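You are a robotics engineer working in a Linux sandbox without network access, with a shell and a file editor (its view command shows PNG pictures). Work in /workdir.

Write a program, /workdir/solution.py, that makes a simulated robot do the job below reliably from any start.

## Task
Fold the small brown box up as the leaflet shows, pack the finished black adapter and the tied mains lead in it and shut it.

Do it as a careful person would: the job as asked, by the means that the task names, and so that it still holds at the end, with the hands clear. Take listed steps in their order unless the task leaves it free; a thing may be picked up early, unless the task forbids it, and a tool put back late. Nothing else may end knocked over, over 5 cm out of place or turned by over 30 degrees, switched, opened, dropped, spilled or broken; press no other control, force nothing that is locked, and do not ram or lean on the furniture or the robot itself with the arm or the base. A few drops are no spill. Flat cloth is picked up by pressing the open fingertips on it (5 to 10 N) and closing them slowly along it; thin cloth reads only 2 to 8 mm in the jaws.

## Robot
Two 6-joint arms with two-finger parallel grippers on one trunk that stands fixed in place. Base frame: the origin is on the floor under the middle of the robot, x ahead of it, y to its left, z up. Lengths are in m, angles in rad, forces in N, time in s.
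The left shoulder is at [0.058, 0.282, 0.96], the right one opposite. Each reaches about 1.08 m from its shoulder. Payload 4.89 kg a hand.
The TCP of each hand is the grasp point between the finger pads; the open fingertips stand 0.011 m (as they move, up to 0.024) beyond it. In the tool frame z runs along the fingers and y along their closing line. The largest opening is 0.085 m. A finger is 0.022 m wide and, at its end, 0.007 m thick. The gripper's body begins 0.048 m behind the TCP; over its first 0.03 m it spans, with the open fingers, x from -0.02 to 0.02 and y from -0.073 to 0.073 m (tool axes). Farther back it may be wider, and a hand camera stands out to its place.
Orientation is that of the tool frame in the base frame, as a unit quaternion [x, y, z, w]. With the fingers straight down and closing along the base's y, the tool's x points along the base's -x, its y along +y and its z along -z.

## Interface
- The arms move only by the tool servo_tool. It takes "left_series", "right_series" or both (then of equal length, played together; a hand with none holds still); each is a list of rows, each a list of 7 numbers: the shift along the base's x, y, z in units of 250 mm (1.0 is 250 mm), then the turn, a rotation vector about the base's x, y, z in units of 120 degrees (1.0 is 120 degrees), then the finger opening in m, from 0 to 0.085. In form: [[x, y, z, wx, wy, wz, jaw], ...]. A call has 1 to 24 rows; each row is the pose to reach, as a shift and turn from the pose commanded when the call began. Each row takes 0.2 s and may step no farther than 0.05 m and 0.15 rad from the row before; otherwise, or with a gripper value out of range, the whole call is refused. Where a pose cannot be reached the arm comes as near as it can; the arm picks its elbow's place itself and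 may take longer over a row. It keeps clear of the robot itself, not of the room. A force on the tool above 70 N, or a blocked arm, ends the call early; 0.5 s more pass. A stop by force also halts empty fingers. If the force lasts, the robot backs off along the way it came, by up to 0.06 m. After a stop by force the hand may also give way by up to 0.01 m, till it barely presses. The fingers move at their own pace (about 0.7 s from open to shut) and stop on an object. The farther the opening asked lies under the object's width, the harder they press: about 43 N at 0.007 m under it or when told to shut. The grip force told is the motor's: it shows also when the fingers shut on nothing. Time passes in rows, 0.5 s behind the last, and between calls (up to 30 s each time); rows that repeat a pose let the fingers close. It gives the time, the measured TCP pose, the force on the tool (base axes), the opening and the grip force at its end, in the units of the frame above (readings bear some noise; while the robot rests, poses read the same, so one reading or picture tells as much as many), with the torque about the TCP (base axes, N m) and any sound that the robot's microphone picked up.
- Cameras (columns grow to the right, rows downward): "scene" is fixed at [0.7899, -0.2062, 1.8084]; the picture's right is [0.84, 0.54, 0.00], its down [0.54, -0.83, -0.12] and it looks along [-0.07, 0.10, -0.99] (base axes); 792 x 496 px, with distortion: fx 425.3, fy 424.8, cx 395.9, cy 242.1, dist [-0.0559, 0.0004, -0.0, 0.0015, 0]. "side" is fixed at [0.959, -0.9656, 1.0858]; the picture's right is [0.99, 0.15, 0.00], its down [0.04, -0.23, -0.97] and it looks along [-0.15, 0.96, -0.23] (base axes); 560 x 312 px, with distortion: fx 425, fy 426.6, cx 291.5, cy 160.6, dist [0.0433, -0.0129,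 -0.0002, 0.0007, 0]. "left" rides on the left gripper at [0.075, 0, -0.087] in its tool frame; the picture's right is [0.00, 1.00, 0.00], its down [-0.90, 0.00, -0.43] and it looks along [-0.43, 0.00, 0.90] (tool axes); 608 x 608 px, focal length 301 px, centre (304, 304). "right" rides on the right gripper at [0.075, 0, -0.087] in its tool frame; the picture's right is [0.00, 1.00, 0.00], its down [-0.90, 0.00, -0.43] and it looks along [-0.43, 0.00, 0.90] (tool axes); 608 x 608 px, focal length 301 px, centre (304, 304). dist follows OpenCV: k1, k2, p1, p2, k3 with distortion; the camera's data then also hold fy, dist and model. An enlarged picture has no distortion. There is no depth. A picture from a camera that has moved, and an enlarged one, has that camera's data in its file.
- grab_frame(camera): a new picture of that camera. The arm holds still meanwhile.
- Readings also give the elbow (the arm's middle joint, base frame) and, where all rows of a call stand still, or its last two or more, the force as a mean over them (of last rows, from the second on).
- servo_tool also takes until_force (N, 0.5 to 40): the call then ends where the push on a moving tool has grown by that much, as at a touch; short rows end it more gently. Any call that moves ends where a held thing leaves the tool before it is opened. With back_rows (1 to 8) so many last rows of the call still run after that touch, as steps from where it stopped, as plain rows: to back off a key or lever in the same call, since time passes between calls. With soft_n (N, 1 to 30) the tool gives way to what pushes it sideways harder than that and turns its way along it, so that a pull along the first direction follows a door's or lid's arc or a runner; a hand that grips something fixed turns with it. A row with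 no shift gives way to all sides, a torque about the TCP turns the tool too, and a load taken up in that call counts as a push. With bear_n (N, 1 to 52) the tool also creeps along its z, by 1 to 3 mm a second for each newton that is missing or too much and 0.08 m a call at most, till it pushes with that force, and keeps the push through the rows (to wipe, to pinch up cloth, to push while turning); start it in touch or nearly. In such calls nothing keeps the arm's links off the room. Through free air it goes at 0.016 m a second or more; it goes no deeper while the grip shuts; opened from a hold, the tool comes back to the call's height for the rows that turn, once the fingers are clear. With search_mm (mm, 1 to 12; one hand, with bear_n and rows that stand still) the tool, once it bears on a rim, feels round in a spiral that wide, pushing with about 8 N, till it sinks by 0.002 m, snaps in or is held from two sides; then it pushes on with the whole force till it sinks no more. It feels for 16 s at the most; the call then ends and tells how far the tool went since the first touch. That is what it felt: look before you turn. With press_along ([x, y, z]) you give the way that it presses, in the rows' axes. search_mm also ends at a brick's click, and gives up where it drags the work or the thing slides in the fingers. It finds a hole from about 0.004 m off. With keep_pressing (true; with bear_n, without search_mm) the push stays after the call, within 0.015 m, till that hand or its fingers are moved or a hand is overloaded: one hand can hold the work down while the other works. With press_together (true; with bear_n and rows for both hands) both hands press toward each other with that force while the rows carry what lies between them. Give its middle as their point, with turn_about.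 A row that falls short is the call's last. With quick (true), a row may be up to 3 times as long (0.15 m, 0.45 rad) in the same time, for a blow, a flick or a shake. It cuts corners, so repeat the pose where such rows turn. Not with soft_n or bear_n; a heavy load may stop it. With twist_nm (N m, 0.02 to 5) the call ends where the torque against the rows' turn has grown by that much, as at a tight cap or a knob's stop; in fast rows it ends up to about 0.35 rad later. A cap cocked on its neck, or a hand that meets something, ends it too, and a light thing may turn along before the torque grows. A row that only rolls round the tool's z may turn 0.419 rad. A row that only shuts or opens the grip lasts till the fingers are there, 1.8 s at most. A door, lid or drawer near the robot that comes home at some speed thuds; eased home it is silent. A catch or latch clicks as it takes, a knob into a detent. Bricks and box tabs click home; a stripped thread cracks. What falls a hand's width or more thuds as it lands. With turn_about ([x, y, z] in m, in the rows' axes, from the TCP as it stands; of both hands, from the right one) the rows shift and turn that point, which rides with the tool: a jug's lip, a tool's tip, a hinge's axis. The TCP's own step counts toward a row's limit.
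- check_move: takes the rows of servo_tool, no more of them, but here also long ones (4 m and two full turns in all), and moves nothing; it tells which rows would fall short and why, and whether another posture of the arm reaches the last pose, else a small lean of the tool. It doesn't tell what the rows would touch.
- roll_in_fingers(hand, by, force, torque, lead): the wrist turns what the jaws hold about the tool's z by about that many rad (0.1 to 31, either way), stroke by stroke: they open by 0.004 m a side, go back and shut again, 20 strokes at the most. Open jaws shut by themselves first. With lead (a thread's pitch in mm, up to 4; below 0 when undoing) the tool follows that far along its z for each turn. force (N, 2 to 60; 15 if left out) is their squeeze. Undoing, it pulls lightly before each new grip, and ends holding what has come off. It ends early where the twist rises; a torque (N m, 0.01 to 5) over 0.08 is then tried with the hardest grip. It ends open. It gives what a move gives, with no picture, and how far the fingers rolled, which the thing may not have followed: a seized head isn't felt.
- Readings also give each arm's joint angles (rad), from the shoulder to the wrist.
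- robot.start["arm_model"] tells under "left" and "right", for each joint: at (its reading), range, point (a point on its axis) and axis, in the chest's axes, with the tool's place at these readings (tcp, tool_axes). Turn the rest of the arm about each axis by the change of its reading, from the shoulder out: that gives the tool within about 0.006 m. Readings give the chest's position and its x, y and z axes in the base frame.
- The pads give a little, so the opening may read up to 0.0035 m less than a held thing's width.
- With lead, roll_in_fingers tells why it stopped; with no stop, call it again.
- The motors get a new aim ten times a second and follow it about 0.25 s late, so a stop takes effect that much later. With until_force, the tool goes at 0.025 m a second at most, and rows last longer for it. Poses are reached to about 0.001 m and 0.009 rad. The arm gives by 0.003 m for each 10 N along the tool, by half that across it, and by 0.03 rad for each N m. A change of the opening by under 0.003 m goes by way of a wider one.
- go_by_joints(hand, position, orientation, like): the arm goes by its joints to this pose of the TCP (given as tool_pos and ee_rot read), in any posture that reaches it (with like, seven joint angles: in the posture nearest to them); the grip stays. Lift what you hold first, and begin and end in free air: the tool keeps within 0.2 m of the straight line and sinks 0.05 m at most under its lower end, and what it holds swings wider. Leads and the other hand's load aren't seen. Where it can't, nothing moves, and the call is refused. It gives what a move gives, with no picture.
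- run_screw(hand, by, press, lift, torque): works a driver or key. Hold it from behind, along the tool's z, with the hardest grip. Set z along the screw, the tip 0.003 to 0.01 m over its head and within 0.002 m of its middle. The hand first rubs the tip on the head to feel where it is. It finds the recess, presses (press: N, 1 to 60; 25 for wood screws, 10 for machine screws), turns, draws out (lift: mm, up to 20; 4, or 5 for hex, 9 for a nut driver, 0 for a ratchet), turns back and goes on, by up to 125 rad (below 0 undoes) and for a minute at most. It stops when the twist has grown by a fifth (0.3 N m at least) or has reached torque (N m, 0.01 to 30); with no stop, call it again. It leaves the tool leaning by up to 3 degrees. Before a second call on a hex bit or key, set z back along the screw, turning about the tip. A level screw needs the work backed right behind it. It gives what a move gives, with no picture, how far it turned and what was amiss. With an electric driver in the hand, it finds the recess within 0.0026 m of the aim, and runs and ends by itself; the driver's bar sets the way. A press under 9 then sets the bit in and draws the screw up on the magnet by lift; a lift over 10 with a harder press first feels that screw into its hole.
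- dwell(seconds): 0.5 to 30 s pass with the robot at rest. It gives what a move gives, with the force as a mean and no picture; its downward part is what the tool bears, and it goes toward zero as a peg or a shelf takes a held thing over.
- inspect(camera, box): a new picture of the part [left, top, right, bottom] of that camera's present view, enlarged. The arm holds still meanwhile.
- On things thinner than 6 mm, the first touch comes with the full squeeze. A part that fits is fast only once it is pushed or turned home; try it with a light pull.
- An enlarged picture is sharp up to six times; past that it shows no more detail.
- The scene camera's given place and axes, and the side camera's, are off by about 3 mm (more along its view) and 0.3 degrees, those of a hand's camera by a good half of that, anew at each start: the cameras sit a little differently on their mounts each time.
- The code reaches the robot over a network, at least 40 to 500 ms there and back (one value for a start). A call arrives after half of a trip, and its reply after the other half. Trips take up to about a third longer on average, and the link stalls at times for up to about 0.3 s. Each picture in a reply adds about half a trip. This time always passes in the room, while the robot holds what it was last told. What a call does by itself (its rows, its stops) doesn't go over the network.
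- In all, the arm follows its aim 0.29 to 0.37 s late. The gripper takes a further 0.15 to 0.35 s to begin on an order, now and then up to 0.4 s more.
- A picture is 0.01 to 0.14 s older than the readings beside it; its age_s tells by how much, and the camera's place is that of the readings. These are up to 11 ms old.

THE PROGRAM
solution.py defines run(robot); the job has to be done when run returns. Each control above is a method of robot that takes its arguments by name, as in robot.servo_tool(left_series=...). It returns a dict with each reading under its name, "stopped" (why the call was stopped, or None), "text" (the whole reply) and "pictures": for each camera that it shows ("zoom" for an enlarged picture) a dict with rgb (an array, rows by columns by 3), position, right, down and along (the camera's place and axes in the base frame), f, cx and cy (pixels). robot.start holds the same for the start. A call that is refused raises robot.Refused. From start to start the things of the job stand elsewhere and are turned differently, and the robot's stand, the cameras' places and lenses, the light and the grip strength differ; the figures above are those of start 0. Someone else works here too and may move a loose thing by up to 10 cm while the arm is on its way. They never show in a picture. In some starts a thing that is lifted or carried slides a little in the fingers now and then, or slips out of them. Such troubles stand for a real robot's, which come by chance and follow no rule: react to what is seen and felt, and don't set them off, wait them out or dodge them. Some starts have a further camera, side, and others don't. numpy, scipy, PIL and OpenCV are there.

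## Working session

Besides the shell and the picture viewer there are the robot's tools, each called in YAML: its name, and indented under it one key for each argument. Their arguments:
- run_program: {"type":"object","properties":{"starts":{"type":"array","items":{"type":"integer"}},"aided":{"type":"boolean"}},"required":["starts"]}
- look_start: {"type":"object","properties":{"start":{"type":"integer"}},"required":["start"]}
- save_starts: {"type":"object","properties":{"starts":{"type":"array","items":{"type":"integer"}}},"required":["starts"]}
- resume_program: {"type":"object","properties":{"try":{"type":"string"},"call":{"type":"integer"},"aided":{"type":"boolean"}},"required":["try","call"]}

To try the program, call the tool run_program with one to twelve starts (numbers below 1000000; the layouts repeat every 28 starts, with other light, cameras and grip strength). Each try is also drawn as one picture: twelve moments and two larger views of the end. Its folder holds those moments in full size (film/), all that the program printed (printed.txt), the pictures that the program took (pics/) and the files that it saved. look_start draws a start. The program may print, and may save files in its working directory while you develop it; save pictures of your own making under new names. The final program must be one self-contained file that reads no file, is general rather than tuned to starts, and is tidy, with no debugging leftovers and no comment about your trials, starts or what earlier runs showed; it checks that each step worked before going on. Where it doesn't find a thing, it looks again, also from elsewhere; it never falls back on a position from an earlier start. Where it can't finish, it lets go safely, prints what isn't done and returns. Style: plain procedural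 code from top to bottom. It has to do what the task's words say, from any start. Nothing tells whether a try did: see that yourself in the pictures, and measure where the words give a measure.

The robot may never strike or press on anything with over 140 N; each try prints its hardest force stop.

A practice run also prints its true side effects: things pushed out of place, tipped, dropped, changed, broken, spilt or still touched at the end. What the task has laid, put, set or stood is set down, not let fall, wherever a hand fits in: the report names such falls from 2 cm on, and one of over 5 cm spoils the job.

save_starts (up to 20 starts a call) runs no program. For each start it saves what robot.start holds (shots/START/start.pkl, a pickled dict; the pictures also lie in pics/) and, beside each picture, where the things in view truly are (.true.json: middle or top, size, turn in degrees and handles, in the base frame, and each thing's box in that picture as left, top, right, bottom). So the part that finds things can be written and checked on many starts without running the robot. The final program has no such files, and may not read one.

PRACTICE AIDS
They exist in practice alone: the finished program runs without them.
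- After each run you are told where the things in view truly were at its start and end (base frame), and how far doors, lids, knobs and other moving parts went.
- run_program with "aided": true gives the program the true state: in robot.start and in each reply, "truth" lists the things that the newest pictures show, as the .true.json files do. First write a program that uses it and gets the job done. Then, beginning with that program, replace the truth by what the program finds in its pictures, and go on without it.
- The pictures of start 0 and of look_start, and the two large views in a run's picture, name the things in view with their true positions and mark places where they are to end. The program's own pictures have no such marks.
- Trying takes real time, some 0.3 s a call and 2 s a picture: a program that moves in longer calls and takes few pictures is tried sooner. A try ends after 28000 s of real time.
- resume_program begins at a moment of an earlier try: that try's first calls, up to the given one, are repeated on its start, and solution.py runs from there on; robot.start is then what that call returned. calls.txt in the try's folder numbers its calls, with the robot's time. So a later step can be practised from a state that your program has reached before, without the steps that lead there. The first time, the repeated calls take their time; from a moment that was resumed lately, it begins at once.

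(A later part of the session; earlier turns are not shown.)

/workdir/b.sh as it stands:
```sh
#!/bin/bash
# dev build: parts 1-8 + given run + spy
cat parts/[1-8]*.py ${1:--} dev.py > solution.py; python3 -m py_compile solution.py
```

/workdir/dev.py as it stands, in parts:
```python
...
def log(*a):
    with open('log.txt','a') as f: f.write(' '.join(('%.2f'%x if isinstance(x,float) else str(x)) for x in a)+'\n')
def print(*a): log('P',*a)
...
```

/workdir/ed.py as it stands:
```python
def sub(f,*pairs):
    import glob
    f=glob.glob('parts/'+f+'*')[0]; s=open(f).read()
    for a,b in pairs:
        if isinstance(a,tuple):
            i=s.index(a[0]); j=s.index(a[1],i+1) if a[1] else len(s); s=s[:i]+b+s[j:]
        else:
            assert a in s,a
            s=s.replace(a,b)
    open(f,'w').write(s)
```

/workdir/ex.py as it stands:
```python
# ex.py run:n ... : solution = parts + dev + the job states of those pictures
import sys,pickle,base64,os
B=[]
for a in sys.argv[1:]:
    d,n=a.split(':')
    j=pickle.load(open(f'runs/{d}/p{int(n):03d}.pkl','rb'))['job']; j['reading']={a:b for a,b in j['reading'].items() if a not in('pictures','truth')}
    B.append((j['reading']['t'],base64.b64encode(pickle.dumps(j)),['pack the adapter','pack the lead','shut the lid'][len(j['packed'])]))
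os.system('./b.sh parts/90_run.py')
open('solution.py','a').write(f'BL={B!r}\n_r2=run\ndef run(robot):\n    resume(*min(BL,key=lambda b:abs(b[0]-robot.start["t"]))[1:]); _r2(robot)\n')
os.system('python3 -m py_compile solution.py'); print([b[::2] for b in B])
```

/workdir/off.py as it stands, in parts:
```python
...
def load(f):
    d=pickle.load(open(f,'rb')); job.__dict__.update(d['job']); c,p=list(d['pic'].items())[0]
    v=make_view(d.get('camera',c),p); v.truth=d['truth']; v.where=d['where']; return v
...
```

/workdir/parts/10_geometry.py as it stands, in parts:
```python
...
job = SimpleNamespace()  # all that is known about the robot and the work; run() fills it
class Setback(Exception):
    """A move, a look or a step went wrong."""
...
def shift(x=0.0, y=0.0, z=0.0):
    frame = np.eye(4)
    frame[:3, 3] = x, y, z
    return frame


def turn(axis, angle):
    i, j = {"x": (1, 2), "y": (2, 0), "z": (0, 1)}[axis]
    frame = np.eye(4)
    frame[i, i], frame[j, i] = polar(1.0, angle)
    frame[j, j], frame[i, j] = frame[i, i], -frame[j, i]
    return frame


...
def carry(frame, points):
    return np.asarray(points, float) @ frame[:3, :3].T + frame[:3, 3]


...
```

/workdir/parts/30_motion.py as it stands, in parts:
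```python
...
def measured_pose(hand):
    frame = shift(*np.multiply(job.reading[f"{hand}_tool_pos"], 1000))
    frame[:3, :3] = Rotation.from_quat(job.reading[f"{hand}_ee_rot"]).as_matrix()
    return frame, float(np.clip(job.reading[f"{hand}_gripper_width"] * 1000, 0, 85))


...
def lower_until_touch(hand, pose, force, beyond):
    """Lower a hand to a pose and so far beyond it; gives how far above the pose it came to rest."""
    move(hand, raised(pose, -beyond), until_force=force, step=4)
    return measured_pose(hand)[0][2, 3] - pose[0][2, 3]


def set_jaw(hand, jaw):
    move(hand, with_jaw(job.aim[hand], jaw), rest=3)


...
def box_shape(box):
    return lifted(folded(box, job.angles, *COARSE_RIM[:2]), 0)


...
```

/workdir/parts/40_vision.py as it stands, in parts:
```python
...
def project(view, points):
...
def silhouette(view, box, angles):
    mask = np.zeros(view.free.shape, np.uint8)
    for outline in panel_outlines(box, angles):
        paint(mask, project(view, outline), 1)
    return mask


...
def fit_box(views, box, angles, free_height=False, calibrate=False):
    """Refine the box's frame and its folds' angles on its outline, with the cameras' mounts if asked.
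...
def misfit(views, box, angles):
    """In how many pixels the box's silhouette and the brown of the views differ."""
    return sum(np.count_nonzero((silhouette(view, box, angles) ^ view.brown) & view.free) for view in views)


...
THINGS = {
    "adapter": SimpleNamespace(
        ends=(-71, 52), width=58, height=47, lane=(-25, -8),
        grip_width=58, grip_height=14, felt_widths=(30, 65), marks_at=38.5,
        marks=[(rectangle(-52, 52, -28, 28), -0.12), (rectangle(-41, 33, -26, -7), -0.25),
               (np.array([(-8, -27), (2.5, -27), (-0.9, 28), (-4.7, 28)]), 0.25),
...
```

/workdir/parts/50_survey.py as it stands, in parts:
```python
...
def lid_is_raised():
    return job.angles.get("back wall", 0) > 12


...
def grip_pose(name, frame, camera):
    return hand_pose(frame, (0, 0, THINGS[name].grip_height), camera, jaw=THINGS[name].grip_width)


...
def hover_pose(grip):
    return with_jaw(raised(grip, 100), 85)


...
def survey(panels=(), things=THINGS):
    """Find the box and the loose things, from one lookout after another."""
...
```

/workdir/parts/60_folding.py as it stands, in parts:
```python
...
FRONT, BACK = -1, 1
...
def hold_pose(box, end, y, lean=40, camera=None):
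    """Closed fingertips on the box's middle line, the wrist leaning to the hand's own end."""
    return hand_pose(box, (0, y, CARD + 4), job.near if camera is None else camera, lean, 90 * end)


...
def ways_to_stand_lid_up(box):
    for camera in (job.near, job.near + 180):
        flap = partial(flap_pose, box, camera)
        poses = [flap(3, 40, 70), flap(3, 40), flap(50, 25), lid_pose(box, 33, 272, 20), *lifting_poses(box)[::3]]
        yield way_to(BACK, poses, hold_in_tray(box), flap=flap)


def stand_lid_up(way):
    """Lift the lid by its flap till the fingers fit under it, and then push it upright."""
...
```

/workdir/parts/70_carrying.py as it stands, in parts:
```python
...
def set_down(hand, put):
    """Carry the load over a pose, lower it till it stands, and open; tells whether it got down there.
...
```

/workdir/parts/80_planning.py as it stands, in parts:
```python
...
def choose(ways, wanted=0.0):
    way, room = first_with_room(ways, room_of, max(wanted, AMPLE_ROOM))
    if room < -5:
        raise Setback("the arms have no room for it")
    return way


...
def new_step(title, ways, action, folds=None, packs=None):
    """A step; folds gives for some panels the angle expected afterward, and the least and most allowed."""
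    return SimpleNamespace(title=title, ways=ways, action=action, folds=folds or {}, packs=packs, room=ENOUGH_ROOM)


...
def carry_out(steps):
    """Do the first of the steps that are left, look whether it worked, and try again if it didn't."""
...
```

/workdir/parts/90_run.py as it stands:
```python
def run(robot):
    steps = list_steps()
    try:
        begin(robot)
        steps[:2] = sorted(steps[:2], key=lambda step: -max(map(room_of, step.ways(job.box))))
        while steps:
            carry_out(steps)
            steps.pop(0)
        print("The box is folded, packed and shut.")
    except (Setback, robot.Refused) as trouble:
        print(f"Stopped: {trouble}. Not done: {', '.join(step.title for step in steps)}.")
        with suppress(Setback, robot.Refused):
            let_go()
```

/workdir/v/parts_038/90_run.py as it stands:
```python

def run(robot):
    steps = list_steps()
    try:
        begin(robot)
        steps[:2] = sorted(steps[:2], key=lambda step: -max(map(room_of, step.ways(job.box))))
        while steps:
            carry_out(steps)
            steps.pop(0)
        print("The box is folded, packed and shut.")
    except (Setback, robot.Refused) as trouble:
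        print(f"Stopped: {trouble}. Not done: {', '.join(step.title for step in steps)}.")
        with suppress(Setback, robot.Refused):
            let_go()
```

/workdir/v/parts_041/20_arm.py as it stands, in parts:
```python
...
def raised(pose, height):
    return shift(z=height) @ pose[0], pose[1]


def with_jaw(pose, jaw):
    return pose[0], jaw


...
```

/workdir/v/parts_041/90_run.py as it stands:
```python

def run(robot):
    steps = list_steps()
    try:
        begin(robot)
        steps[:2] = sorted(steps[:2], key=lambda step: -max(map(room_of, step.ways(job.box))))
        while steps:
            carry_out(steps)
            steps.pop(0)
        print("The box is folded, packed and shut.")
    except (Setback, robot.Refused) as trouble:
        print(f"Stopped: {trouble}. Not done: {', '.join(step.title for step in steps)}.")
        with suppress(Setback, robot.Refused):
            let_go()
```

```bash
cd /workdir && grep -v "look_from" runs/045_start22/log.txt | cut -c1-200 | head -120
```

```text
RESUMED [np.float64(0.5), np.float64(0.7)] RS=91 LF=90 RF=90 FW=90 WT=88 IW=92 LW=93 RW=92 FL=73
   . 1 703 pick_up>travel  l [ 1.1 283.6 329.6] F[ 0. 0.6 -0.4] j84.9 r [ 117.5 -216.1 121.3] F[0.4 0.1 0.7] j84.5 RB=89 
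   . 2 f>look_closely pic right 
C adapter False 
P Trouble as I tried to pack the adapter: the adapter is no longer where it was
   . 3 705 let_go>set_jaw  r [ 117.4 -216.1 121.5] F[-0.1 0.1 -0.6] j84.5  
   . 5 707 let_go>draw_back  r [ 117.7 -215.3 191. ] F[ 0.1 -0.1 -0.7] j84.5  
S  0.87 [-0.9 -0.3 -0.4] BW=-999(26) LS=-999(91) LB=-999(90)
   . 9 715 hover_and_look>travel  l [-10. 271.1 329.8] F[-0.1 -0.1 -0.6] j84.9 r [ 14.3 -99.3 121.3] F[-0.1 -0.2 0.3] j84.5 LS=90 LB=89 BW=26 
   . 10 f>look_closely pic right 
C adapter True [-20.  -5.   8.]
   . 11 720 slide_box>travel  l [-84.7 -0.3 87. ] F[-0.5 -1.8 -0.9] j25.6 r [ 57.5 -165. 329.3] F[-0.1 0.2 0.3] j84.5  
   . 12 724 slide_box>lower_until_touch  l [-85.4 -0.3 31.4] F[-0.6 -0.3 0.2] j25.6  
   . 13 726 slide_box>set_jaw  l [-85.4 -0.3 31.2] F[-0.4 -0.4 0.4] j1.9  
   . 14 728 f>slide_box  l [-85.8 30.3 32.2] F[-0.8 -0.5 0.8] j1.9  
   . 15 730 slide_box>set_jaw  l [-85.7 30.4 32.7] F[0.1 0.2 0.2] j26.2  
   . 16 731 f>slide_box  l [-85.7 29.8 94.7] F[-0.6 0.3 0.5] j26.2  
B slid to [193.  33. -13.]
S  0.92 [-1.4 -0. -0.4] BW=26(27)
   . 20 742 pick_up>travel  l [ -8.4 239.9 329.7] F[0.3 0.1 0.2] j85.0 r [ 20.1 -133.9 130.2] F[-0.6 -0.1 1. ] j84.5  
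   . 21 744 pick_up>travel  l [ -8.4 239.9 329.7] F[-0.6 0.4 -0.2] j85.0 r [ 18.5 -131.2 122.3] F[-0. 0.1 -0.5] j84.5  
   . 22 f>look_closely pic right 
C adapter True [-16.  -4.  11.]
   . 23 746 take_to>pick_up  r [ 14.6 -130.6 82.3] F[-0.2 -0.2 0.3] j84.5  
   . 24 750 pick_up>lower_until_touch  r [ 15.3 -131.6 21.8] F[ 0.8 -0. -0.3] j84.5  
   . 25 752 take_to>pick_up  r [ 15.8 -131.9 12.8] F[-1.2 -0.8 2.6] j47.0  
   . 26 758 set_down>travel  r [ 23.7 -185.2 50. ] F[-0.5 -0.5 -2.3] j47.0  
   . 27 760 set_down>travel  r [ 25.8 -198.9 50. ] F[ 0. -0.4 -2.1] j47.0  
   . 28 762 set_down>lower_until_touch  r [ 23.8 -199.3 26. ] F[ 0.4 0.5 -2.2] j47.0  
   . 29 764 set_down>set_jaw  r [ 23.7 -198.5 27. ] F[ 0.5 -1.1 -0.8] j53.5  
   . 30 766 lay_flat>set_down  r [ 12. -144.3 76.9] F[ 0.1 -0.6 0.1] j53.5  
P Trouble as I tried to pack the adapter: the adapter lay on its side
   . 31 768 let_go>set_jaw  r [ 11.6 -142.5 79.2] F[-0.3 0.8 0.5] j65.6  
   . 33 770 let_go>draw_back  r [ 0.2 -90.2 125.9] F[ 0.2 -0.1 -0.5] j65.6  
S  0.93 [-1.7 -0.8 -0.4] BW=26(26)
   . 37 778 hover_and_look>travel  l [ -7.8 241.7 330.1] F[-0.1 0.1 0.1] j85.0 r [ 27.6 -218.8 121.6] F[ 0.7 -0.6 -0.1] j85.0  
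   . 38 f>look_closely pic right 
C adapter True [ -14.   -5. -149.]
   . 39 784 pick_up>travel  l [ -7.7 241.7 330.1] F[-0.9 0.2 -0.3] j85.0 r [ 30.2 -217.7 122.3] F[0.1 0.7 0.3] j85.0  
   . 40 786 pick_up>travel  l [ -7.7 241.7 330.1] F[0.6 0.3 0.6] j85.0 r [ 30.2 -217.7 122.3] F[-0.7 0.4 -0.3] j85.0  
   . 41 f>look_closely pic right 
C adapter True [ -18.   -6. -152.]
   . 42 788 take_to>pick_up  r [ 26.3 -217.4 82.3] F[-0.2 0.4 0.3] j85.0  
   . 43 792 pick_up>lower_until_touch  r [ 25.5 -217.8 22.4] F[ 0.5 -1. 0.2] j85.0  
   . 44 794 take_to>pick_up  r [ 26. -217.7 12.2] F[ 0.1 0.1 -0.3] j47.0  
   . 45 800 set_down>travel  r [ 24.6 -198.6 49.9] F[-0.2 -0.7 -2.1] j47.0  
   . 46 801 set_down>travel  r [ 24.9 -198. 50. ] F[-0.7 -0.3 -3.2] j47.0  
   . 47 803 set_down>lower_until_touch  r [ 25.2 -198. 25.7] F[ 0.4 0.7 -1.6] j47.0  
   . 48 805 set_down>set_jaw  r [ 25. -196.9 26.6] F[-0.5 -0.3 -0.4] j54.7  
   . 49 807 lay_flat>set_down  r [ 11.5 -141.7 78.4] F[-0.9 0.8 0. ] j54.6  
P Trouble as I tried to pack the adapter: the adapter lay on its side
   . 50 809 let_go>set_jaw  r [ 11.2 -139.8 80.2] F[0.3 0.6 0.1] j66.6  
   . 52 811 let_go>draw_back  r [ 1.1 -89.4 126.2] F[ 0.4 0.1 -0.6] j66.6  
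S  0.93 [-1.5 0.3 -0.4] BW=26(26)
   . 56 819 pick_up>travel  l [ -8.6 240.7 329.9] F[ 0.1 0.4 -0.2] j85.0 r [ 15.4 -161.7 122.1] F[-0.4 -0.1 0.3] j84.9  
   . 57 f>look_closely pic right 
C adapter True [-0. -3.  3.]
   . 58 821 take_to>pick_up  r [ 16.7 -160.1 82. ] F[0.3 0.1 0.1] j84.9  
   . 59 825 pick_up>lower_until_touch  r [ 16.7 -160.5 22.1] F[-0.5 -0.3 0.2] j84.9  
   . 60 828 take_to>pick_up  r [ 16.6 -160.2 14.4] F[ 0. -0.5 0.1] j59.2  
   . 61 830 set_down>travel  r [ 11.7 3. 108.7] F[-0.2 0.2 -1.7] j59.2  
   . 62 836 set_down>lower_until_touch  r [ 9.6 4.3 16.5] F[-0.5 -0.5 -1.9] j59.0  
   . 63 837 set_down>lower_until_touch TOUCH r [ 9.8 4.3 16.3] F[ 0.1 0.2 -1.6] j59.0  
   . 64 839 set_down>set_jaw  r [ 9.8 4.2 17.9] F[ 0.6 0.2 -0.7] j65.3  
   . 65 841 take_to>set_down  r [ 6.6 4.1 92.7] F[-0.1 -0. 0.6] j65.3  
T adapter [10.  4. -0.]
S  0.93 [-1.4 -0. -0.3] BW=26(27)
   . 69 848 hover_and_look>travel  l [ -8.4 240.8 329.8] F[ 0.1 0. -0.5] j85.0 r [ 11.6 4.8 124. ] F[0.2 0.1 0.5] j85.0  
   . 70 f>look_closely pic right 
C adapter True [ 0. -1. -1.]
   . 71 852 slide_adapter>travel  l [ -8.3 240.8 329.8] F[ 0.3 -0.1 0.5] j85.0 r [11.7 3.3 87.1] F[ 0. 0.2 -0.5] j40.0  
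   . 72 856 slide_adapter>lower_until_touch TOUCH r [11.9 3.5 49. ] F[-0.2 0.1 2. ] j40.0  
   . 73 858 pack_adapter>slide_adapter  r [ 9.3 -16.2 48.8] F[0.6 2.8 6.3] j39.9  
   . 74 860 pack_adapter>slide_adapter  r [ 8.4 -17.6 111. ] F[ 0.4 0.1 -0.1] j39.3  
   . 75 863 hover_and_look>travel  l [ -8.3 240.8 329.8] F[-0.8 0.2 -0.4] j85.0 r [ 9.2 3.7 122.1] F[-0.5 -0.4 -0.6] j85.0  
   . 76 f>look_closely pic right 
C adapter True [-1. -2. -1.]
B lane True [ -2. -16.  -3.]
S  0.93 [-1.6 -0.2 -0.4]
D 866 pack the adapter
   . 80 872 pick_up>travel  l [-106.7 360.2 120. ] F[ 0.5 0.8 -0.5] j85.0 r [ 59. -196.2 330. ] F[0.9 0.1 0.4] j85.0  
   . 81 f>look_closely pic left 
C lead True [-1. -1. -1.]
   . 82 874 take_to>pick_up  l [-107.1 359.7 70.8] F[-0. -0.2 0.9] j47.3  
   . 83 878 pick_up>lower_until_touch  l [-105.7 360.2 9.5] F[ 0.1 0.6 -0.4] j47.3  
   . 84 880 take_to>pick_up  l [-105.8 360.3 7.5] F[ 0.6 -0.1 0.3] j27.9  
   . 85 885 set_down>travel  l [ 8.7 39.5 114.8] F[ 0.9 -0.2 0.3] j27.9  
   . 86 890 set_down>lower_until_touch  l [ 6.8 39.2 22.7] F[-0. 1.1 -0.1] j27.9  
   . 87 892 set_down>lower_until_touch TOUCH l [ 7. 38.7 12.4] F[ 0.2 -0.1 -1.2] j27.9  
   . 88 894 set_down>set_jaw  l [ 7. 38.9 12.4] F[-0.1 0.6 0.4] j29.4  
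   . 89 895 take_to>set_down  l [ 5.8 57.6 84.8] F[ 0.7 -0.2 0.3] j29.4  
T lead [ 7. 37.  0.]
S  0.94 [-1.2 -0.1 -0.3] BW=26(26)
   . 94 910 hover_and_look>travel  l [ 5.7 56.7 139. ] F[ 0.6 -1. -0.7] j85.0 r [ 58.4 -195.2 329.1] F[-0.3 0.2 -1. ] j85.0  
   . 95 911 hover_and_look>travel  l [ 6.9 42.2 122.8] F[-0.1 -0.6 -0.1] j85.0 r [ 58.4 -195.2 329.1] F[-0.3 -0.1 0. ] j85.0  
   . 96 f>look_closely pic left 
C lead True [-2. -1. -1.]
B lane True [-2. 39. -0.]
S  0.93 [-1.1 -0.2 -0.3]
D 919 pack the lead
   . 101 924 shut_lid>travel  l [ -0.1 290.5 152.7] F[-0.2 -0.6 -0.5] j0.0 r [ 0. -89.2 86.6] F[-0.1 -0.7 -0.3] j0.0  
   . 102 926 f>shut_lid  l [ 0. 290.3 34.3] F[-0.6 0. 0.5] j0.0 r [ 0.2 -74.1 39.5] F[ 0.2 -0.7 0.3] j0.0  
   . 103 931 f>shut_lid  l [ -0.3 17.5 103.4] F[0.8 1.4 0.9] j0.0 LB=90 BW=90 LID=46 
   . 104 932 shut_lid>tuck_flap_in  l [-0. 7. 92.6] F[-0.5 0.9 0.7] j0.0 LID=57 
   . 105 934 shut_lid>tuck_flap_in  r [ -0.3 -58.7 75.2] F[ 0.2 -1. 0.2] j0.0 LID=59 FL=103 
   . 106 937 shut_lid>tuck_flap_in  l [-0. -0.2 77.7] F[0.6 0.1 1.2] j0.0 r [ -0.1 -119.4 84.6] F[ 1. -0.4 -0.3] j0.0 LID=75 FL=100 
   . 107 938 f>shut_lid  l [-0.1 -4. 60.8] F[0.8 0.8 0.4] j0.0 LID=93 FL=88 
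   . 108 942 f>shut_lid   
   . 109 943 f>shut_lid  l [ -0.6 -3.9 109.9] F[-0.1 0.2 -0.3] j0.0 BW=88 
   . 110 954 f>shut_lid   
S  0.93 [-1.6 -0.1 -0.2] BW=88(87) LID=92(85) FL=87(95)
D 958 shut the lid
P The box is folded, packed and shut.
```

```bash
cd /workdir && rm -rf v/parts_046 && cp -r parts v/parts_046 && python3 - <<'E'
from ed import sub
sub('60',
('''        return raised(hold_pose(box, FRONT, -16, 20, camera=-90), THINGS["adapter"].height)''',
 '''        return raised(hold_pose(box, FRONT, -16, 20, camera=-90), THINGS["adapter"].height - 5)'''),
('''    if abs(lower_until_touch(holder, way.hold, 5, 8)) > 4:
        raise Setback("the holding hand did not come down on flat card")''',
 '''    slack = 10 if job.packed else 4  # the adapter's cord makes its top uneven
    if abs(lower_until_touch(holder, way.hold, 5, slack + 4)) > slack:
        raise Setback("the holding hand did not come down where it should")'''))
sub('70',('place @ shift(z=22) @ turn("x", 48)','place @ shift(z=20) @ turn("x", 55)'))
sub('80',
('''    if steps[0].action is shut_lid and not lid_is_raised():
        stand_lid_up(choose(ways_to_stand_lid_up(job.box)))
        survey(["back wall"])
''',''),
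('''    name = steps[0].packs
    if name and name not in job.things and lid_is_raised():''','''    name = steps[0].packs
    if (name or steps[0].action is shut_lid) and not lid_is_raised():
        carry_out([standing_step(), *steps])
    if name and name not in job.things:'''),
('TRIES = 4','TRIES = 5'),
('''def list_steps():''','''def standing_step():
    return new_step("stand the lid up", ways_to_stand_lid_up, stand_lid_up, {"back wall": (35, 18, 70)})


def list_steps():'''),
('''    steps += [new_step("stand the lid up", ways_to_stand_lid_up, stand_lid_up, {"back wall": (35, 18, 70)})]
''','''    steps += [standing_step()]
'''))
E
python3 ex.py 044_start22:245 044_start27:245 044_start14:274 044_start9:246 041_start22:287 044_start0:287
```

```text
[(699.2, 'pack the adapter'), (725.1, 'pack the adapter'), (753.1, 'pack the lead'), (756.9, 'pack the adapter'), (784.1, 'pack the lead'), (766.2, 'pack the lead')]
```

```bash
cd /workdir && python3 - <<'E'
from ed import sub
sub('80',('''        if way.hold:
            spheres +=''','''        if way and way.hold:
            spheres +='''))
E
python3 ex.py 044_start22:245 044_start27:245 044_start14:274 044_start9:246 041_start22:287 044_start0:287
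```

```text
[(699.2, 'pack the adapter'), (725.1, 'pack the adapter'), (753.1, 'pack the lead'), (756.9, 'pack the adapter'), (784.1, 'pack the lead'), (766.2, 'pack the lead')]
```

resume_program:
  try: "044_start14"
  call: 274
  aided: true

```text
start 14: the program ran to its end; ended at 1026 s after 115 calls; force stops 0; side effects: tied mains lead was let fall 4 cm into its place; picture: runs/047_start14/film.png
truly, at the start (base frame, m): small brown box middle [0.5, -0.029, 0.741], turned -3.0 degrees; finished black adapter middle [0.645, -0.331, 0.764], turned 110.0 degrees; small brown box inside top [0.5, -0.028, 0.742], turned -3.0 degrees; tied mains lead middle [0.649, 0.309, 0.754], turned 113.0 degrees; small brown box right lid wing middle [0.612, 0.146, 0.741], turned to 0.0 degrees (shut 90.0, open 0.0); small brown box lid flap middle [0.512, 0.23, 0.741], turned to -0.0 degrees (shut 90.0, open 0.0); leaflet middle [0.786, 0.003, 0.883], turned -91.0 degrees; small brown box lid middle [0.508, 0.148, 0.741], turned to -0.0 degrees (shut 90.0, open 0.0); small brown box right back ear middle [0.618, 0.055, 0.741], turned to 0.0 degrees (shut 90.0, open 0.0); white adapter cover middle [0.668, -0.56, 0.749], turned 1.0 degrees; white adapter cover middle [0.574, -0.568, 0.749], turned -2.0 degrees; small brown box inner wall middle [0.493, -0.179, 0.741], turned to -0.0 degrees (shut 90.0, open 0.0); small brown box back wall middle [0.504, 0.061, 0.741], turned to -0.0 degrees (shut 90.0, open 0.0); small brown box right front ear middle [0.609, -0.123, 0.741], turned to -0.0 degrees (shut 90.0, open 0.0); small brown box wall top middle [0.494, -0.149, 0.741], turned to -0.0 degrees (shut 90.0, open 0.0); white adapter cover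 middle [0.48, -0.562, 0.749], turned 3.0 degrees
truly, at the end (base frame, m): small brown box middle [0.513, 0.006, 0.741], turned -4.0 degrees; finished black adapter middle [0.51, -0.016, 0.765], turned -90.0 degrees; small brown box inside top [0.513, 0.008, 0.742], turned -4.0 degrees; tied mains lead middle [0.523, 0.03, 0.756], turned 0.0 degrees; small brown box lid flap middle [0.528, 0.219, 0.841], turned to 73.0 degrees (shut 90.0, open 0.0); small brown box right lid wing middle [0.612, 0.159, 0.811], turned to 74.6 degrees (shut 90.0, open 0.0); small brown box lid middle [0.525, 0.171, 0.791], turned to 0.1 degrees (shut 90.0, open 0.0); small brown box left lid wing middle [0.443, 0.171, 0.811], turned to 91.7 degrees (shut 90.0, open 0.0); small brown box wall top middle [0.509, -0.054, 0.797], turned to 89.2 degrees (shut 90.0, open 0.0); small brown box front wall middle [0.509, -0.056, 0.769], turned to 89.5 degrees (shut 90.0, open 0.0); small brown box inner wall middle [0.509, -0.051, 0.769], turned to 90.1 degrees (shut 90.0, open 0.0); small brown box right back ear middle [0.573, 0.063, 0.768], turned to 88.1 degrees (shut 90.0, open 0.0); small brown box back wall middle [0.519, 0.093, 0.753], turned to 26.1 degrees (shut 90.0, open 0.0); small brown box left front ear middle [0.452, -0.049, 0.769], turned to 89.6 degrees (shut 90.0, open 0.0); small brown box right side middle [0.598, 0.0, 0.769], turned to 91.1 degrees (shut 90.0, open 0.0); leaflet middle [0.786, 0.003, 0.883], turned -91.0 degrees
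truly, parts that move: small brown box right lid wing turns from 90 (shut) to 0 (open) degrees: 0 at the start, 0 to 75.6 on the way, 74.6 at the end; small brown box lid flap turns from 90 (shut) to 0 (open) degrees: -0 at the start, -0 to 82.5 on the way, 73 at the end; small brown box lid turns from 90 (shut) to 0 (open) degrees: -0 at the start, -0.7 to 6.9 on the way, 0.1 at the end; small brown box right back ear turns from 90 (shut) to 0 (open) degrees: 0 at the start, 0 to 89 on the way, 88.1 at the end; small brown box inner wall turns from 90 (shut) to 0 (open) degrees: -0 at the start, -0 to 90.1 on the way, 90.1 at the end; small brown box back wall turns from 90 (shut) to 0 (open) degrees: -0 at the start, -0 to 85.8 on the way, 26.1 at the end; small brown box right front ear turns from 90 (shut) to 0 (open) degrees: -0 at the start, -0 to 89.6 on the way, 89.6 at the end; small brown box wall top turns from 90 (shut) to 0 (open) degrees: -0 at the start, -0 to 89.2 on the way, 89.2 at the end
```

resume_program:
  try: "044_start27"
  call: 245
  aided: true

```text
start 27: the program ran to its end; ended at 1238 s after 191 calls; force stops 3, the hardest at 78 N; side effects: none; picture: runs/048_start27/film.png
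truly, at the start (base frame, m): small brown box middle [0.703, 0.116, 0.741], turned 41.0 degrees; finished black adapter middle [0.972, -0.035, 0.764], turned 167.0 degrees; small brown box inside top [0.702, 0.117, 0.742], turned 41.0 degrees; tied mains lead middle [0.363, 0.252, 0.754], turned -18.0 degrees; line lamp switch rocker middle [0.767, 0.484, 1.193], turned to 7.0 degrees (shut -7.0, open 7.0); leaflet middle [0.85, 0.279, 0.883], turned -47.0 degrees; small brown box right lid wing middle [0.662, 0.32, 0.741], turned to 0.0 degrees (shut 90.0, open 0.0); small brown box right back ear middle [0.73, 0.258, 0.741], turned to 0.0 degrees (shut 90.0, open 0.0); small brown box lid middle [0.587, 0.249, 0.741], turned to -0.0 degrees (shut 90.0, open 0.0); small brown box lid flap middle [0.532, 0.311, 0.741], turned to -0.0 degrees (shut 90.0, open 0.0); small brown box back wall middle [0.644, 0.184, 0.741], turned to -0.0 degrees (shut 90.0, open 0.0); small brown box right side middle [0.789, 0.191, 0.741], turned to -0.0 degrees (shut 90.0, open 0.0); small brown box left front ear middle [0.676, -0.026, 0.741], turned to -0.0 degrees (shut 90.0, open 0.0); small brown box left lid wing middle [0.507, 0.184, 0.741], turned to 0.0 degrees (shut 90.0, open 0.0); small brown box left side middle [0.617, 0.041, 0.741], turned to -0.0 degrees (shut 90.0, open 0.0); small brown box right front ear middle [0.847, 0.124, 0.741], turned to -0.0 degrees (shut 90.0, open 0.0)
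truly, at the end (base frame, m): small brown box middle [0.713, 0.007, 0.741], turned 32.0 degrees; finished black adapter middle [0.734, -0.002, 0.766], turned -63.0 degrees; small brown box inside top [0.712, 0.009, 0.742], turned 32.0 degrees; tied mains lead middle [0.694, 0.032, 0.756], turned 33.0 degrees; small brown box lid flap middle [0.677, 0.065, 0.906], turned to 73.3 degrees (shut 90.0, open 0.0); small brown box right lid wing middle [0.746, 0.114, 0.844], turned to 87.0 degrees (shut 90.0, open 0.0); small brown box wall top middle [0.745, -0.044, 0.797], turned to 88.9 degrees (shut 90.0, open 0.0); small brown box lid middle [0.663, 0.088, 0.842], turned to 44.2 degrees (shut 90.0, open 0.0); small brown box left lid wing middle [0.605, 0.028, 0.844], turned to 91.7 degrees (shut 90.0, open 0.0); small brown box inner wall middle [0.743, -0.041, 0.769], turned to 90.4 degrees (shut 90.0, open 0.0); small brown box front wall middle [0.746, -0.046, 0.769], turned to 89.5 degrees (shut 90.0, open 0.0); small brown box right front ear middle [0.793, -0.014, 0.768], turned to 89.6 degrees (shut 90.0, open 0.0); small brown box left front ear middle [0.697, -0.073, 0.768], turned to 89.6 degrees (shut 90.0, open 0.0); small brown box right side middle [0.786, 0.052, 0.769], turned to 90.3 degrees (shut 90.0, open 0.0); line lamp switch rocker middle [0.767, 0.484, 1.193], turned to 7.0 degrees (shut -7.0, open 7.0); small brown box left side middle [0.64, -0.037, 0.769], turned to 91.0 degrees (shut 90.0, open 0.0)
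truly, parts that move: line lamp switch rocker turns from -7 (shut) to 7 (open) degrees: 7 at the start, 7 to 7 on the way, 7 at the end; small brown box right lid wing turns from 90 (shut) to 0 (open) degrees: 0 at the start, 0 to 157.8 on the way, 87 at the end; small brown box right back ear turns from 90 (shut) to 0 (open) degrees: 0 at the start, -69.5 to 149.6 on the way, 89.1 at the end; small brown box lid turns from 90 (shut) to 0 (open) degrees: -0 at the start, -1.6 to 77.1 on the way, 44.2 at the end; small brown box lid flap turns from 90 (shut) to 0 (open) degrees: -0 at the start, -0 to 124.3 on the way, 73.3 at the end; small brown box back wall turns from 90 (shut) to 0 (open) degrees: -0 at the start, -0.8 to 90.7 on the way, 49.3 at the end; small brown box right side turns from 90 (shut) to 0 (open) degrees: -0 at the start, -0 to 160.5 on the way, 90.3 at the end; small brown box left front ear turns from 90 (shut) to 0 (open) degrees: -0 at the start, -69.4 to 150.5 on the way, 89.6 at the end
```

resume_program:
  try: "041_start22"
  call: 287
  aided: true

```text
start 22: the program ran to its end; ended at 976 s after 101 calls; force stops 0; side effects: mains lead was dropped, not set down; picture: runs/049_start22/film.png
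truly, at the start (base frame, m): small brown box middle [0.711, -0.068, 0.741], turned 74.0 degrees; finished black adapter middle [0.953, -0.16, 0.764], turned -179.0 degrees; small brown box inside top [0.71, -0.068, 0.742], turned 74.0 degrees; tied mains lead middle [0.381, 0.196, 0.754], turned 143.0 degrees; line lamp switch rocker middle [0.767, 0.343, 1.193], turned to 7.0 degrees (shut -7.0, open 7.0); leaflet middle [0.76, 0.217, 0.883], turned -41.0 degrees; small brown box left back ear middle [0.595, -0.154, 0.741], turned to 0.0 degrees (shut 90.0, open 0.0); small brown box left side middle [0.68, -0.178, 0.741], turned to -0.0 degrees (shut 90.0, open 0.0); small brown box left lid wing middle [0.51, -0.119, 0.741], turned to 0.0 degrees (shut 90.0, open 0.0); small brown box right back ear middle [0.656, 0.065, 0.741], turned to 0.0 degrees (shut 90.0, open 0.0); small brown box left front ear middle [0.766, -0.202, 0.741], turned to -0.0 degrees (shut 90.0, open 0.0); small brown box back wall middle [0.624, -0.044, 0.741], turned to -0.0 degrees (shut 90.0, open 0.0); small brown box right lid wing middle [0.566, 0.08, 0.741], turned to 0.0 degrees (shut 90.0, open 0.0); small brown box right side middle [0.742, 0.041, 0.741], turned to -0.0 degrees (shut 90.0, open 0.0); small brown box lid middle [0.541, -0.021, 0.741], turned to -0.0 degrees (shut 90.0, open 0.0); small brown box front wall middle [0.798, -0.093, 0.741], turned to -0.0 degrees (shut 90.0, open 0.0)
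truly, at the end (base frame, m): small brown box middle [0.702, -0.129, 0.741], turned 34.0 degrees; finished black adapter middle [0.712, -0.153, 0.765], turned -57.0 degrees; small brown box inside top [0.701, -0.128, 0.742], turned 34.0 degrees; tied mains lead middle [0.524, 0.119, 0.754], turned 132.0 degrees; small brown box wall top middle [0.735, -0.178, 0.797], turned to 88.4 degrees (shut 90.0, open 0.0); line lamp switch rocker middle [0.767, 0.343, 1.193], turned to 7.0 degrees (shut -7.0, open 7.0); small brown box right front ear middle [0.782, -0.147, 0.768], turned to 89.6 degrees (shut 90.0, open 0.0); small brown box front wall middle [0.736, -0.18, 0.769], turned to 89.5 degrees (shut 90.0, open 0.0); small brown box inner wall middle [0.734, -0.176, 0.769], turned to 91.2 degrees (shut 90.0, open 0.0); small brown box right side middle [0.773, -0.081, 0.769], turned to 90.6 degrees (shut 90.0, open 0.0); small brown box lid flap middle [0.579, 0.054, 0.832], turned to 72.2 degrees (shut 90.0, open 0.0); small brown box left front ear middle [0.689, -0.209, 0.768], turned to 89.6 degrees (shut 90.0, open 0.0); leaflet middle [0.761, 0.218, 0.883], turned -41.0 degrees; small brown box right back ear middle [0.715, -0.047, 0.768], turned to 89.0 degrees (shut 90.0, open 0.0); small brown box left side middle [0.631, -0.176, 0.769], turned to 91.4 degrees (shut 90.0, open 0.0); small brown box left back ear middle [0.622, -0.11, 0.768], turned to 88.8 degrees (shut 90.0, open 0.0)
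truly, parts that move: line lamp switch rocker turns from -7 (shut) to 7 (open) degrees: 7 at the start, 7 to 7 on the way, 7 at the end; small brown box left back ear turns from 90 (shut) to 0 (open) degrees: 0 at the start, -71.4 to 149.9 on the way, 88.8 at the end; small brown box left side turns from 90 (shut) to 0 (open) degrees: -0 at the start, -0 to 161 on the way, 91.4 at the end; small brown box left lid wing turns from 90 (shut) to 0 (open) degrees: 0 at the start, 0 to 155.9 on the way, 92.8 at the end; small brown box right back ear turns from 90 (shut) to 0 (open) degrees: 0 at the start, -71.2 to 150.3 on the way, 89 at the end; small brown box left front ear turns from 90 (shut) to 0 (open) degrees: -0 at the start, -71.5 to 149.9 on the way, 89.6 at the end; small brown box back wall turns from 90 (shut) to 0 (open) degrees: -0 at the start, -1.4 to 90.4 on the way, 23.5 at the end; small brown box right lid wing turns from 90 (shut) to 0 (open) degrees: 0 at the start, 0 to 154 on the way, 91.7 at the end
```

```bash
cd /workdir && ./sm.sh 047 200; ./sm.sh 048 200; ./sm.sh 049 200
```

```text
00:54:07
== 047_start14

RESUMED [np.float64(0.4), np.float64(0.5)] RS=91 LF=90 RF=90 RB=89 FW=90 WT=89 IW=90 LW=92 RW=76 FL=73
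 Cl-
P Trouble as I tried to pack the lead: the lead is no longer where it was
 BW-0 Cl+[2 1 1] Cl+[-2 -0 1] T lead [142 135 -86]. BW27; B slid to [165 31 -3] BW27 Cl+[ 7 5 178] Cl+[0 6 4] Cl+[-2 6 -2]
   ! 61 913 take_to>set_down  l [ 6.7 54.7 80.3] F[ 0.4 -0.1 0.1] j28.9 LB=86 BW=26 stopped in row 4 (left hand): the held thing left the tool; the commanded pose is now the measured one
 T lead [7 37 0] BW26 Cl+[-2 -1 -1] B lane False [8 23 3]. Cl+[-1 -1 -1] B lane False [8 23 3] Cl+[1 -0 -1]
P Trouble as I tried to pack the lead: the fingers did not close on the lead
 BW26 Cl+[-2 -1 -1] B lane False [8 23 3] Cl+[2 1 -1]
P Trouble as I tried to pack the lead: the fingers did not close on the lead
 BW26 Cl+[-2 -0 2] B lane False [7 23 6] Cl+[1 0 2]
P Trouble as I tried to pack the lead: the fingers did not close on the lead
 BW26
P Stopped: could not pack the lead. Not done: pack the lead, shut the lid.
00:54:07
== 048_start27

RESUMED [np.float64(0.3), np.float64(0.5)] LS=91 RS=91 LF=90 RF=90 RB=89 FW=90 WT=89 IW=90 LW=92 RW=94 FL=72
 Ca-
P Trouble as I tried to pack the adapter: the adapter is no longer where it was
 BW27 Ca+[-15 -2 -154] Ca+[-16 -2 -151] Ca+[-20 -5 -148]
P Trouble as I tried to pack the adapter: the adapter lay on its side
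 BW27 Ca+[-22 0 180] Ca+[-22 -0 180] T adapter [-10 4 180] BW27 Ca+[-21 0 -1] Ca+[-21 0 179] B lane True [18 -14 -1].; Cl+[-2 1 -0] T lead [7 37 -0] BW27 Cl+[-1 1 3] B lane True [-1 38 3].; a0.70 BW=84(5) LID=44(85) FL=74(33) a0.71 BW=50(11) LID=44(82) FL=74(33) a0.71 BW=50(11) LID=44(82) FL=74(29) a0.73 BW=50(12) LID=44(81) FL=74(29) a0.73 BW=50(12) LID=44(81) FL=74(29) a0.71 BW=50(12) LID=44(81) FL=74(29)
P Trouble as I tried to shut the lid: could not stand the lid up
 a0.71 BW=50(12) LID=44(81) FL=74(29)
   ! 164 1185 f>shut_lid  l [ 0.7 31. 133.7] F[-0.8 1. 1.1] j0.0 BW=73 LID=50 stopped in row 20 (left hand): the force on the tool passed its limit at 70 N (the readings are from after the stop); the 
P Trouble as I tried to shut the lid: stopped in row 20 (left hand): the force on the tool passed its limit at 70 N (the readings are from after the stop); the commanded pose is now the measured one
 a0.71 BW=49(13) LID=44(80) FL=73(30)
   ! 174 1207 f>shut_lid  l [ 0.6 29.2 136.3] F[-1.9 5.8 6.2] j0.0 LB=95 BW=67 LID=52 RW=87 stopped in row 20 (left hand): the force on the tool passed its limit at 78 N (the readings are from after t
P Trouble as I tried to shut the lid: stopped in row 20 (left hand): the force on the tool passed its limit at 78 N (the readings are from after the stop); the commanded pose is now the measured one
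 a0.75 e1.5 BW=49(13) LID=44(80) FL=73(30)
   ! 184 1228 f>shut_lid  l [ 1. 30.2 137.7] F[-3.2 5.2 7.1] j0.2 BW=66 LID=52 stopped in row 20 (left hand): the force on the tool passed its limit at 75 N (the readings are from after the stop); the
P Trouble as I tried to shut the lid: stopped in row 20 (left hand): the force on the tool passed its limit at 75 N (the readings are from after the stop); the commanded pose is now the measured one
 a0.74 BW=49(14) LID=44(80) FL=73(30)
P Stopped: could not shut the lid. Not done: shut the lid.
00:54:07
== 049_start22

RESUMED [np.float64(0.4), np.float64(1.1)] RS=91 LF=90 RF=90 FW=90 WT=88 IW=91 LW=93 RW=92 FL=72
 Cl-
P Trouble as I tried to pack the lead: the lead is no longer where it was
 BW28 LS=-999(92) Cl- Cl- Cl- B slid to [161 -64 -12] BW27 Cl+[-360 25 83]
P Trouble as I tried to pack the lead: the lead met something on its way down
 BW24 Cl-[-360 25 83] Cl-
P Trouble as I tried to pack the lead: the lead is no longer where it was
 BW24 Cl+[-354 23 83] Cl+[-354 24 83] B lane False [23 -41 1] Cl-
P Trouble as I tried to pack the lead: the lead is no longer where it was
 BW24 Cl+[-354 23 83] Cl+[-353 24 83] B lane False [23 -40 1] Cl-
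P Trouble as I tried to pack the lead: the lead is no longer where it was
 BW24 Cl-
P Stopped: could not pack the lead. Not done: pack the lead, shut the lid.
```

```bash
cd /workdir && python3 - <<'E'
import glob,re
W=[];L=[]
for f in sorted(glob.glob('runs/0[234]*/log.txt')):
    ls=open(f).read().split('\n')
    for i,l in enumerate(ls):
        if 'set_down>set_jaw' in l:
            a=re.search(r'j([\d.]+)',ls[i-1]); b=re.search(r' j([\d.]+)',l)
            if a and b and float(a[1])<40: W.append('%s>%s'%(a[1],b[1])+('!' if 'left the tool' in ls[i+1] else ''))
        if l.startswith('B lane'): L.append(re.sub(r'\.| (?= )|(?<=\[) +','',l[l.find('['):]))
print(' '.join(W)); print(''.join(L))
E
sed -n '/ 5[2-9] /p;/ 6[0-1] /p' runs/047_start14/log.txt | grep -v look_from | cut -c1-170 | head -12; grep -A4 "C lead True \[ 1. -0. -1.\]" runs/047_start14/log.txt | cut -c1-170
```

```text
27.9>28.9 28.0>29.4 28.5>29.8 28.0>28.9 27.8>29.0 28.0>29.0 28.2>28.7 28.0>28.6 27.9>29.8 28.1>29.2 28.0>28.9 27.8>29.3 28.0>28.7 27.7>28.9 28.1>29.4 28.5>28.8 28.1>29.4 28.2>28.9 27.9>29.2 28.0>28.7 28.0>28.7 27.9>28.7 28.2>29.2 27.9>29.4 27.9>29.2 28.0>28.9 28.2>29.2 28.0>29.1 28.2>29.3 28.0>28.8 28.0>29.0 27.7>28.9 27.9>29.1 28.3>28.8 28.2>29.3 27.8>29.1 28.2>29.1 27.9>28.8 28.0>28.8 27.6>29.3 28.0>28.6 27.8>29.6 27.8>29.0 28.0>29.5 27.8>29.2 27.9>28.8 28.1>28.8 24.6>29.3 28.0>28.6 28.0>29.3 27.6>28.4 28.2>29.3 28.3>29.0 27.9>28.7 28.0>29.9 28.4>29.8 28.0>29.3 27.9>28.6 28.0>29.0 28.0>29.0 28.1>28.8 27.9>29.0 28.1>29.2 27.9>29.3 27.9>29.4 33.7>33.7 28.1>28.6 28.2>30.0 27.9>29.4 28.0>30.6 26.7>30.2 24.7>29.4 27.8>29.2 28.0>31.2! 28.1>28.8
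[-0 -16 -3][ 1 -16 3][20 -17 -4][15 -15 -6][0 39 -0][-13 -11 0][-0 -15 14][-9 -15 -0][-1 -18 -9][4 41 -1][-2 -16 -3][-2 39 -0][2 41 -3][8 23 3][8 23 3][8 23 3][7 23 6][18 -14 -1][-1 38 3][23 -41 1][23 -40 1]
   . 52 884 pick_up>travel  l [148.5 103.9 139.9] F[-0.1 -0. 0.2] j85.0 r [ 76.5 -193. 329.6] F[ 0.6 0.6 -1. ] j85.0  
   . 53 f>look_closely pic left 
   . 54 887 take_to>pick_up  l [147.7 105.9 69.6] F[ 0.4 0.7 -0.1] j47.5  
   . 55 891 pick_up>lower_until_touch  l [147.9 105.7 9.8] F[0.5 0.2 1.1] j47.5  
   . 56 894 take_to>pick_up  l [148.1 105.6 8. ] F[-0.8 0.1 1.6] j28.0  
   . 57 899 set_down>travel  l [ 68. 67.1 158. ] F[-0.6 0.2 -0.6] j28.0  
   . 58 903 set_down>travel  l [ 6.6 39.2 104.8] F[ 0.4 -0.3 -0.9] j28.0  
   . 59 909 set_down>lower_until_touch TOUCH l [ 7.2 38.5 12.8] F[ 0.2 1. -0.6] j28.0  
   . 60 911 set_down>set_jaw  l [ 7.2 38.4 13.5] F[ 0.3 -1.4 0.9] j31.2  
   ! 61 913 take_to>set_down  l [ 6.7 54.7 80.3] F[ 0.4 -0.1 0.1] j28.9 LB=86 BW=26 stopped in row 4 (left hand): the held thing left the tool; the commanded pose is now 
C lead True [ 1. -0. -1.]
   . 80 955 take_to>pick_up  l [17.6 25.1 94.5] F[-0.4 -0.2 0.1] j46.9  
   . 81 959 pick_up>lower_until_touch TOUCH l [17.9 23.8 38. ] F[-0.6 1.3 2.4] j47.2  
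   . 82 961 take_to>pick_up  l [16.4 24.1 39.3] F[ 0.2 0.2 -0.2] j0.1  
P Trouble as I tried to pack the lead: the fingers did not close on the lead
```

```bash
cd /workdir && python3 - <<'E'
from ed import sub
sub('40',('''        grip_width=58, grip_height=14,''','''        open_jaw=83, grip_height=14,'''),
('''lane=(24, 50),
        grip_width=22, grip_height=7,''','''lane=(18, 50),
        open_jaw=47, grip_height=7,'''))
sub('50',('jaw=THINGS[name].grip_width)','jaw=THINGS[name].width)'),
('''def locate_box(views, panels=()):''','''def note_box_at(box):
    """Note a new place of the box, and with it of the things that are packed."""
    for name in job.packed:
        job.things[name] = box @ np.linalg.inv(job.box) @ job.things[name]
    job.box = box


def locate_box(views, panels=()):'''),
('''        job.box, job.angles = box, angles
''','''        note_box_at(box)
        job.angles = angles
'''))
sub('70',('''        yield SimpleNamespace(hand=hand, poses=[hover_pose(grip), with_jaw(grip, grip[1] + 25), put, hover_pose(put)],
                              hold=None, grip=grip, put=put)''',
'''        poses = [hover_pose(grip), with_jaw(grip, THINGS[name].open_jaw), put, hover_pose(put)]
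        yield SimpleNamespace(hand=hand, poses=poses, hold=None, grip=grip, put=put)'''),
('set_jaw(hand, put[1] + 7)','set_jaw(hand, measured_pose(hand)[1] + 6)'),
(('''    around, width = box_shape(job.box) + (0, 0, 0, 70)''','''    set_down(hand, choose('''),
'''    around = box_shape(job.box) + (0, 0, 0, 70)
    puts = (grip_pose(name, place @ shift(z=20) @ turn("x", 55), camera)
            for place in parking_places(name, around, around) for camera in (0, 180))
'''),
('abs(x) < 19 and','abs(x) < 14 and'))
sub('80',('''    job.box = path[-1]''','''    note_box_at(path[-1])'''),
('''{"back wall": (90, 80, 100), "lid": (92, 84, 105), "flap"''','''{"lid": (92, 84, 105), "back wall": (90, 80, 100), "flap"'''))
E
grep -n "grip_width" parts/*.py; ./b.sh parts/90_run.py && echo ok; grep -h "LID=" runs/03[0-8]*/log.txt | grep "^S" | grep -o "BW=[0-9]*([0-9]*) LID=[89][0-9]([0-9]*)" | tr '\n' ';'
```

```text
ok
BW=88(88) LID=92(87);BW=88(88) LID=90(88);BW=89(90) LID=92(84);BW=88(88) LID=91(90);BW=88(88) LID=92(86);BW=90(90) LID=91(86);BW=88(87) LID=91(86);BW=88(87) LID=92(89);BW=90(89) LID=92(85);BW=88(87) LID=92(88);BW=88(88) LID=92(91);BW=88(88) LID=93(86);BW=90(90) LID=92(86);BW=88(88) LID=92(87);BW=90(90) LID=92(84);BW=88(87) LID=93(86);BW=90(89) LID=92(86);BW=90(90) LID=92(86);BW=88(88) LID=93(84);BW=88(88) LID=92(87);BW=88(88) LID=92(87);
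```

```bash
cd /workdir && cat off.py; cat > t24.py <<'E'
exec(open('off.py').read())
import glob,sys
ims=[]
for d in ['runs/045_start22']+sorted(glob.glob('runs/038*'))[:3]:
    ps=sorted(glob.glob(d+'/p*.pkl'))[-2:]
    vs=[load(p) for p in ps]
    vs=[v[0] if isinstance(v,tuple) else v for v in vs]
    A=dict(job.angles)
    ag,box,_=fit_box(vs,job.box,A)
    print(d,[ (a,misfit(vs,box,{**A,'lid':a})) for a in range(72,100,4)])
    for v in vs:
        im=v.rgb.astype(np.uint8).copy(); s=silhouette(v,box,A)
        c=project(v,carry(box,(0,0,30))).astype(int)
        im2=im.copy(); im2[(s>0)&(v.brown==0)&(v.free>0)]=(255,0,0); im2[(s==0)&(v.brown>0)&(v.free>0)]=(0,255,0)
        ims.append(cv2.getRectSubPix(im2,(240,240),tuple(map(float,c))))
cv2.imwrite('v/m.png',np.vstack([np.hstack(ims[:4]),np.hstack(ims[4:])])[...,::-1])
E
python3 t24.py
```

```text
import glob,time,sys,pickle
from lay import truth,start
exec(compile(''.join(open(f).read() for f in sorted(glob.glob(__import__('os').environ.get('PARTS','parts')+'/[1-8]*.py'))),'sol','exec'))
np.set_printoptions(precision=1,suppress=True,linewidth=200)
def setup(i):
    s=start(i); job.reading=s; job.mount_error={c:np.eye(4) for c in('left','right','scene')}
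    job.shoulder={h:(np.array(s['arm_model'][h]['point'][0])+s['chest position'])*1000 for h in HANDS}
    return s
def load(f):
    d=pickle.load(open(f,'rb')); job.__dict__.update(d['job']); c,p=list(d['pic'].items())[0]
    v=make_view(d.get('camera',c),p); v.truth=d['truth']; v.where=d['where']; return v
def true_thing(T,n):
    t=T['finished black adapter' if n=='adapter' else 'tied mains lead']
    return placed(t['centre'][0]*1000,t['centre'][1]*1000,t['yaw']+90*(n=='adapter'),740)@shift(10.7 if n=='adapter' else 8)
def true_box(T):
    M={'lid':(0,176.7),'lid flap':(0,259.2),'inner wall':(0,-150.2),'front wall':(0,-90),'back wall':(0,90.3)}
    A=[(0,0)];B=[T['small brown box']['centre'][:2]]
    for n,p in {'left side':(-86,0),'right side':(86,0),'back wall':(0,62.2),'front wall':(0,-62.2)}.items():
        if n in T: A.append(p);B.append(T[n]['pivot'][:2])
    for n,p in M.items():
        if n in T and T[n]['centre'][2]<0.743 and abs(T[n]['now'])<2: A.append(p);B.append(T[n]['centre'][:2])
    za=np.array(A)@[1,1j];zb=np.array(B)@[1000,1000j]
    a=np.angle(((zb-zb.mean())*np.conj(za-za.mean())).sum()); o=zb.mean()-za.mean()*np.exp(1j*a)
    return placed(o.real,o.imag,np.degrees(a),740)
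runs/045_start22 [(72, np.int64(17167)), (76, np.int64(16235)), (80, np.int64(15371)), (84, np.int64(14598)), (88, np.int64(14946)), (92, np.int64(14946)), (96, np.int64(14946))]
runs/038_start18 [(72, np.int64(11558)), (76, np.int64(10717)), (80, np.int64(9755)), (84, np.int64(8789)), (88, np.int64(8737)), (92, np.int64(8728)), (96, np.int64(8728))]
runs/038_start19 [(72, np.int64(16464)), (76, np.int64(16450)), (80, np.int64(16416)), (84, np.int64(16389)), (88, np.int64(16349)), (92, np.int64(16334)), (96, np.int64(16287))]
runs/038_start2 [(72, np.int64(14086)), (76, np.int64(13249)), (80, np.int64(12237)), (84, np.int64(11145)), (88, np.int64(11166)), (92, np.int64(11166)), (96, np.int64(11166))]
```

View /workdir/v/m.png

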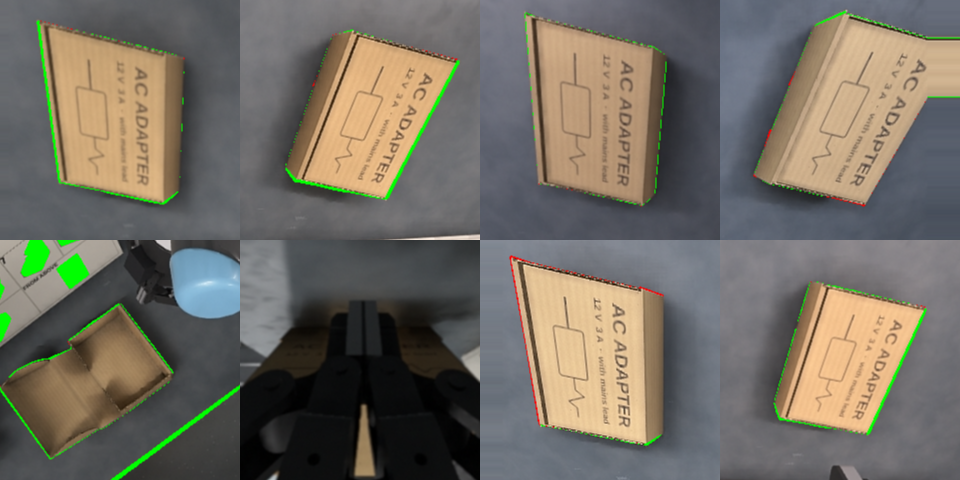

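```bash
cd /workdir && python3 - <<'E'
from ed import sub
sub('80',('"lid": (92, 84, 105)','"lid": (92, 82, 105)'))
E
./b.sh parts/90_run.py && echo ok && grep -c DROPPED solution.py
```

```text
ok
0
```

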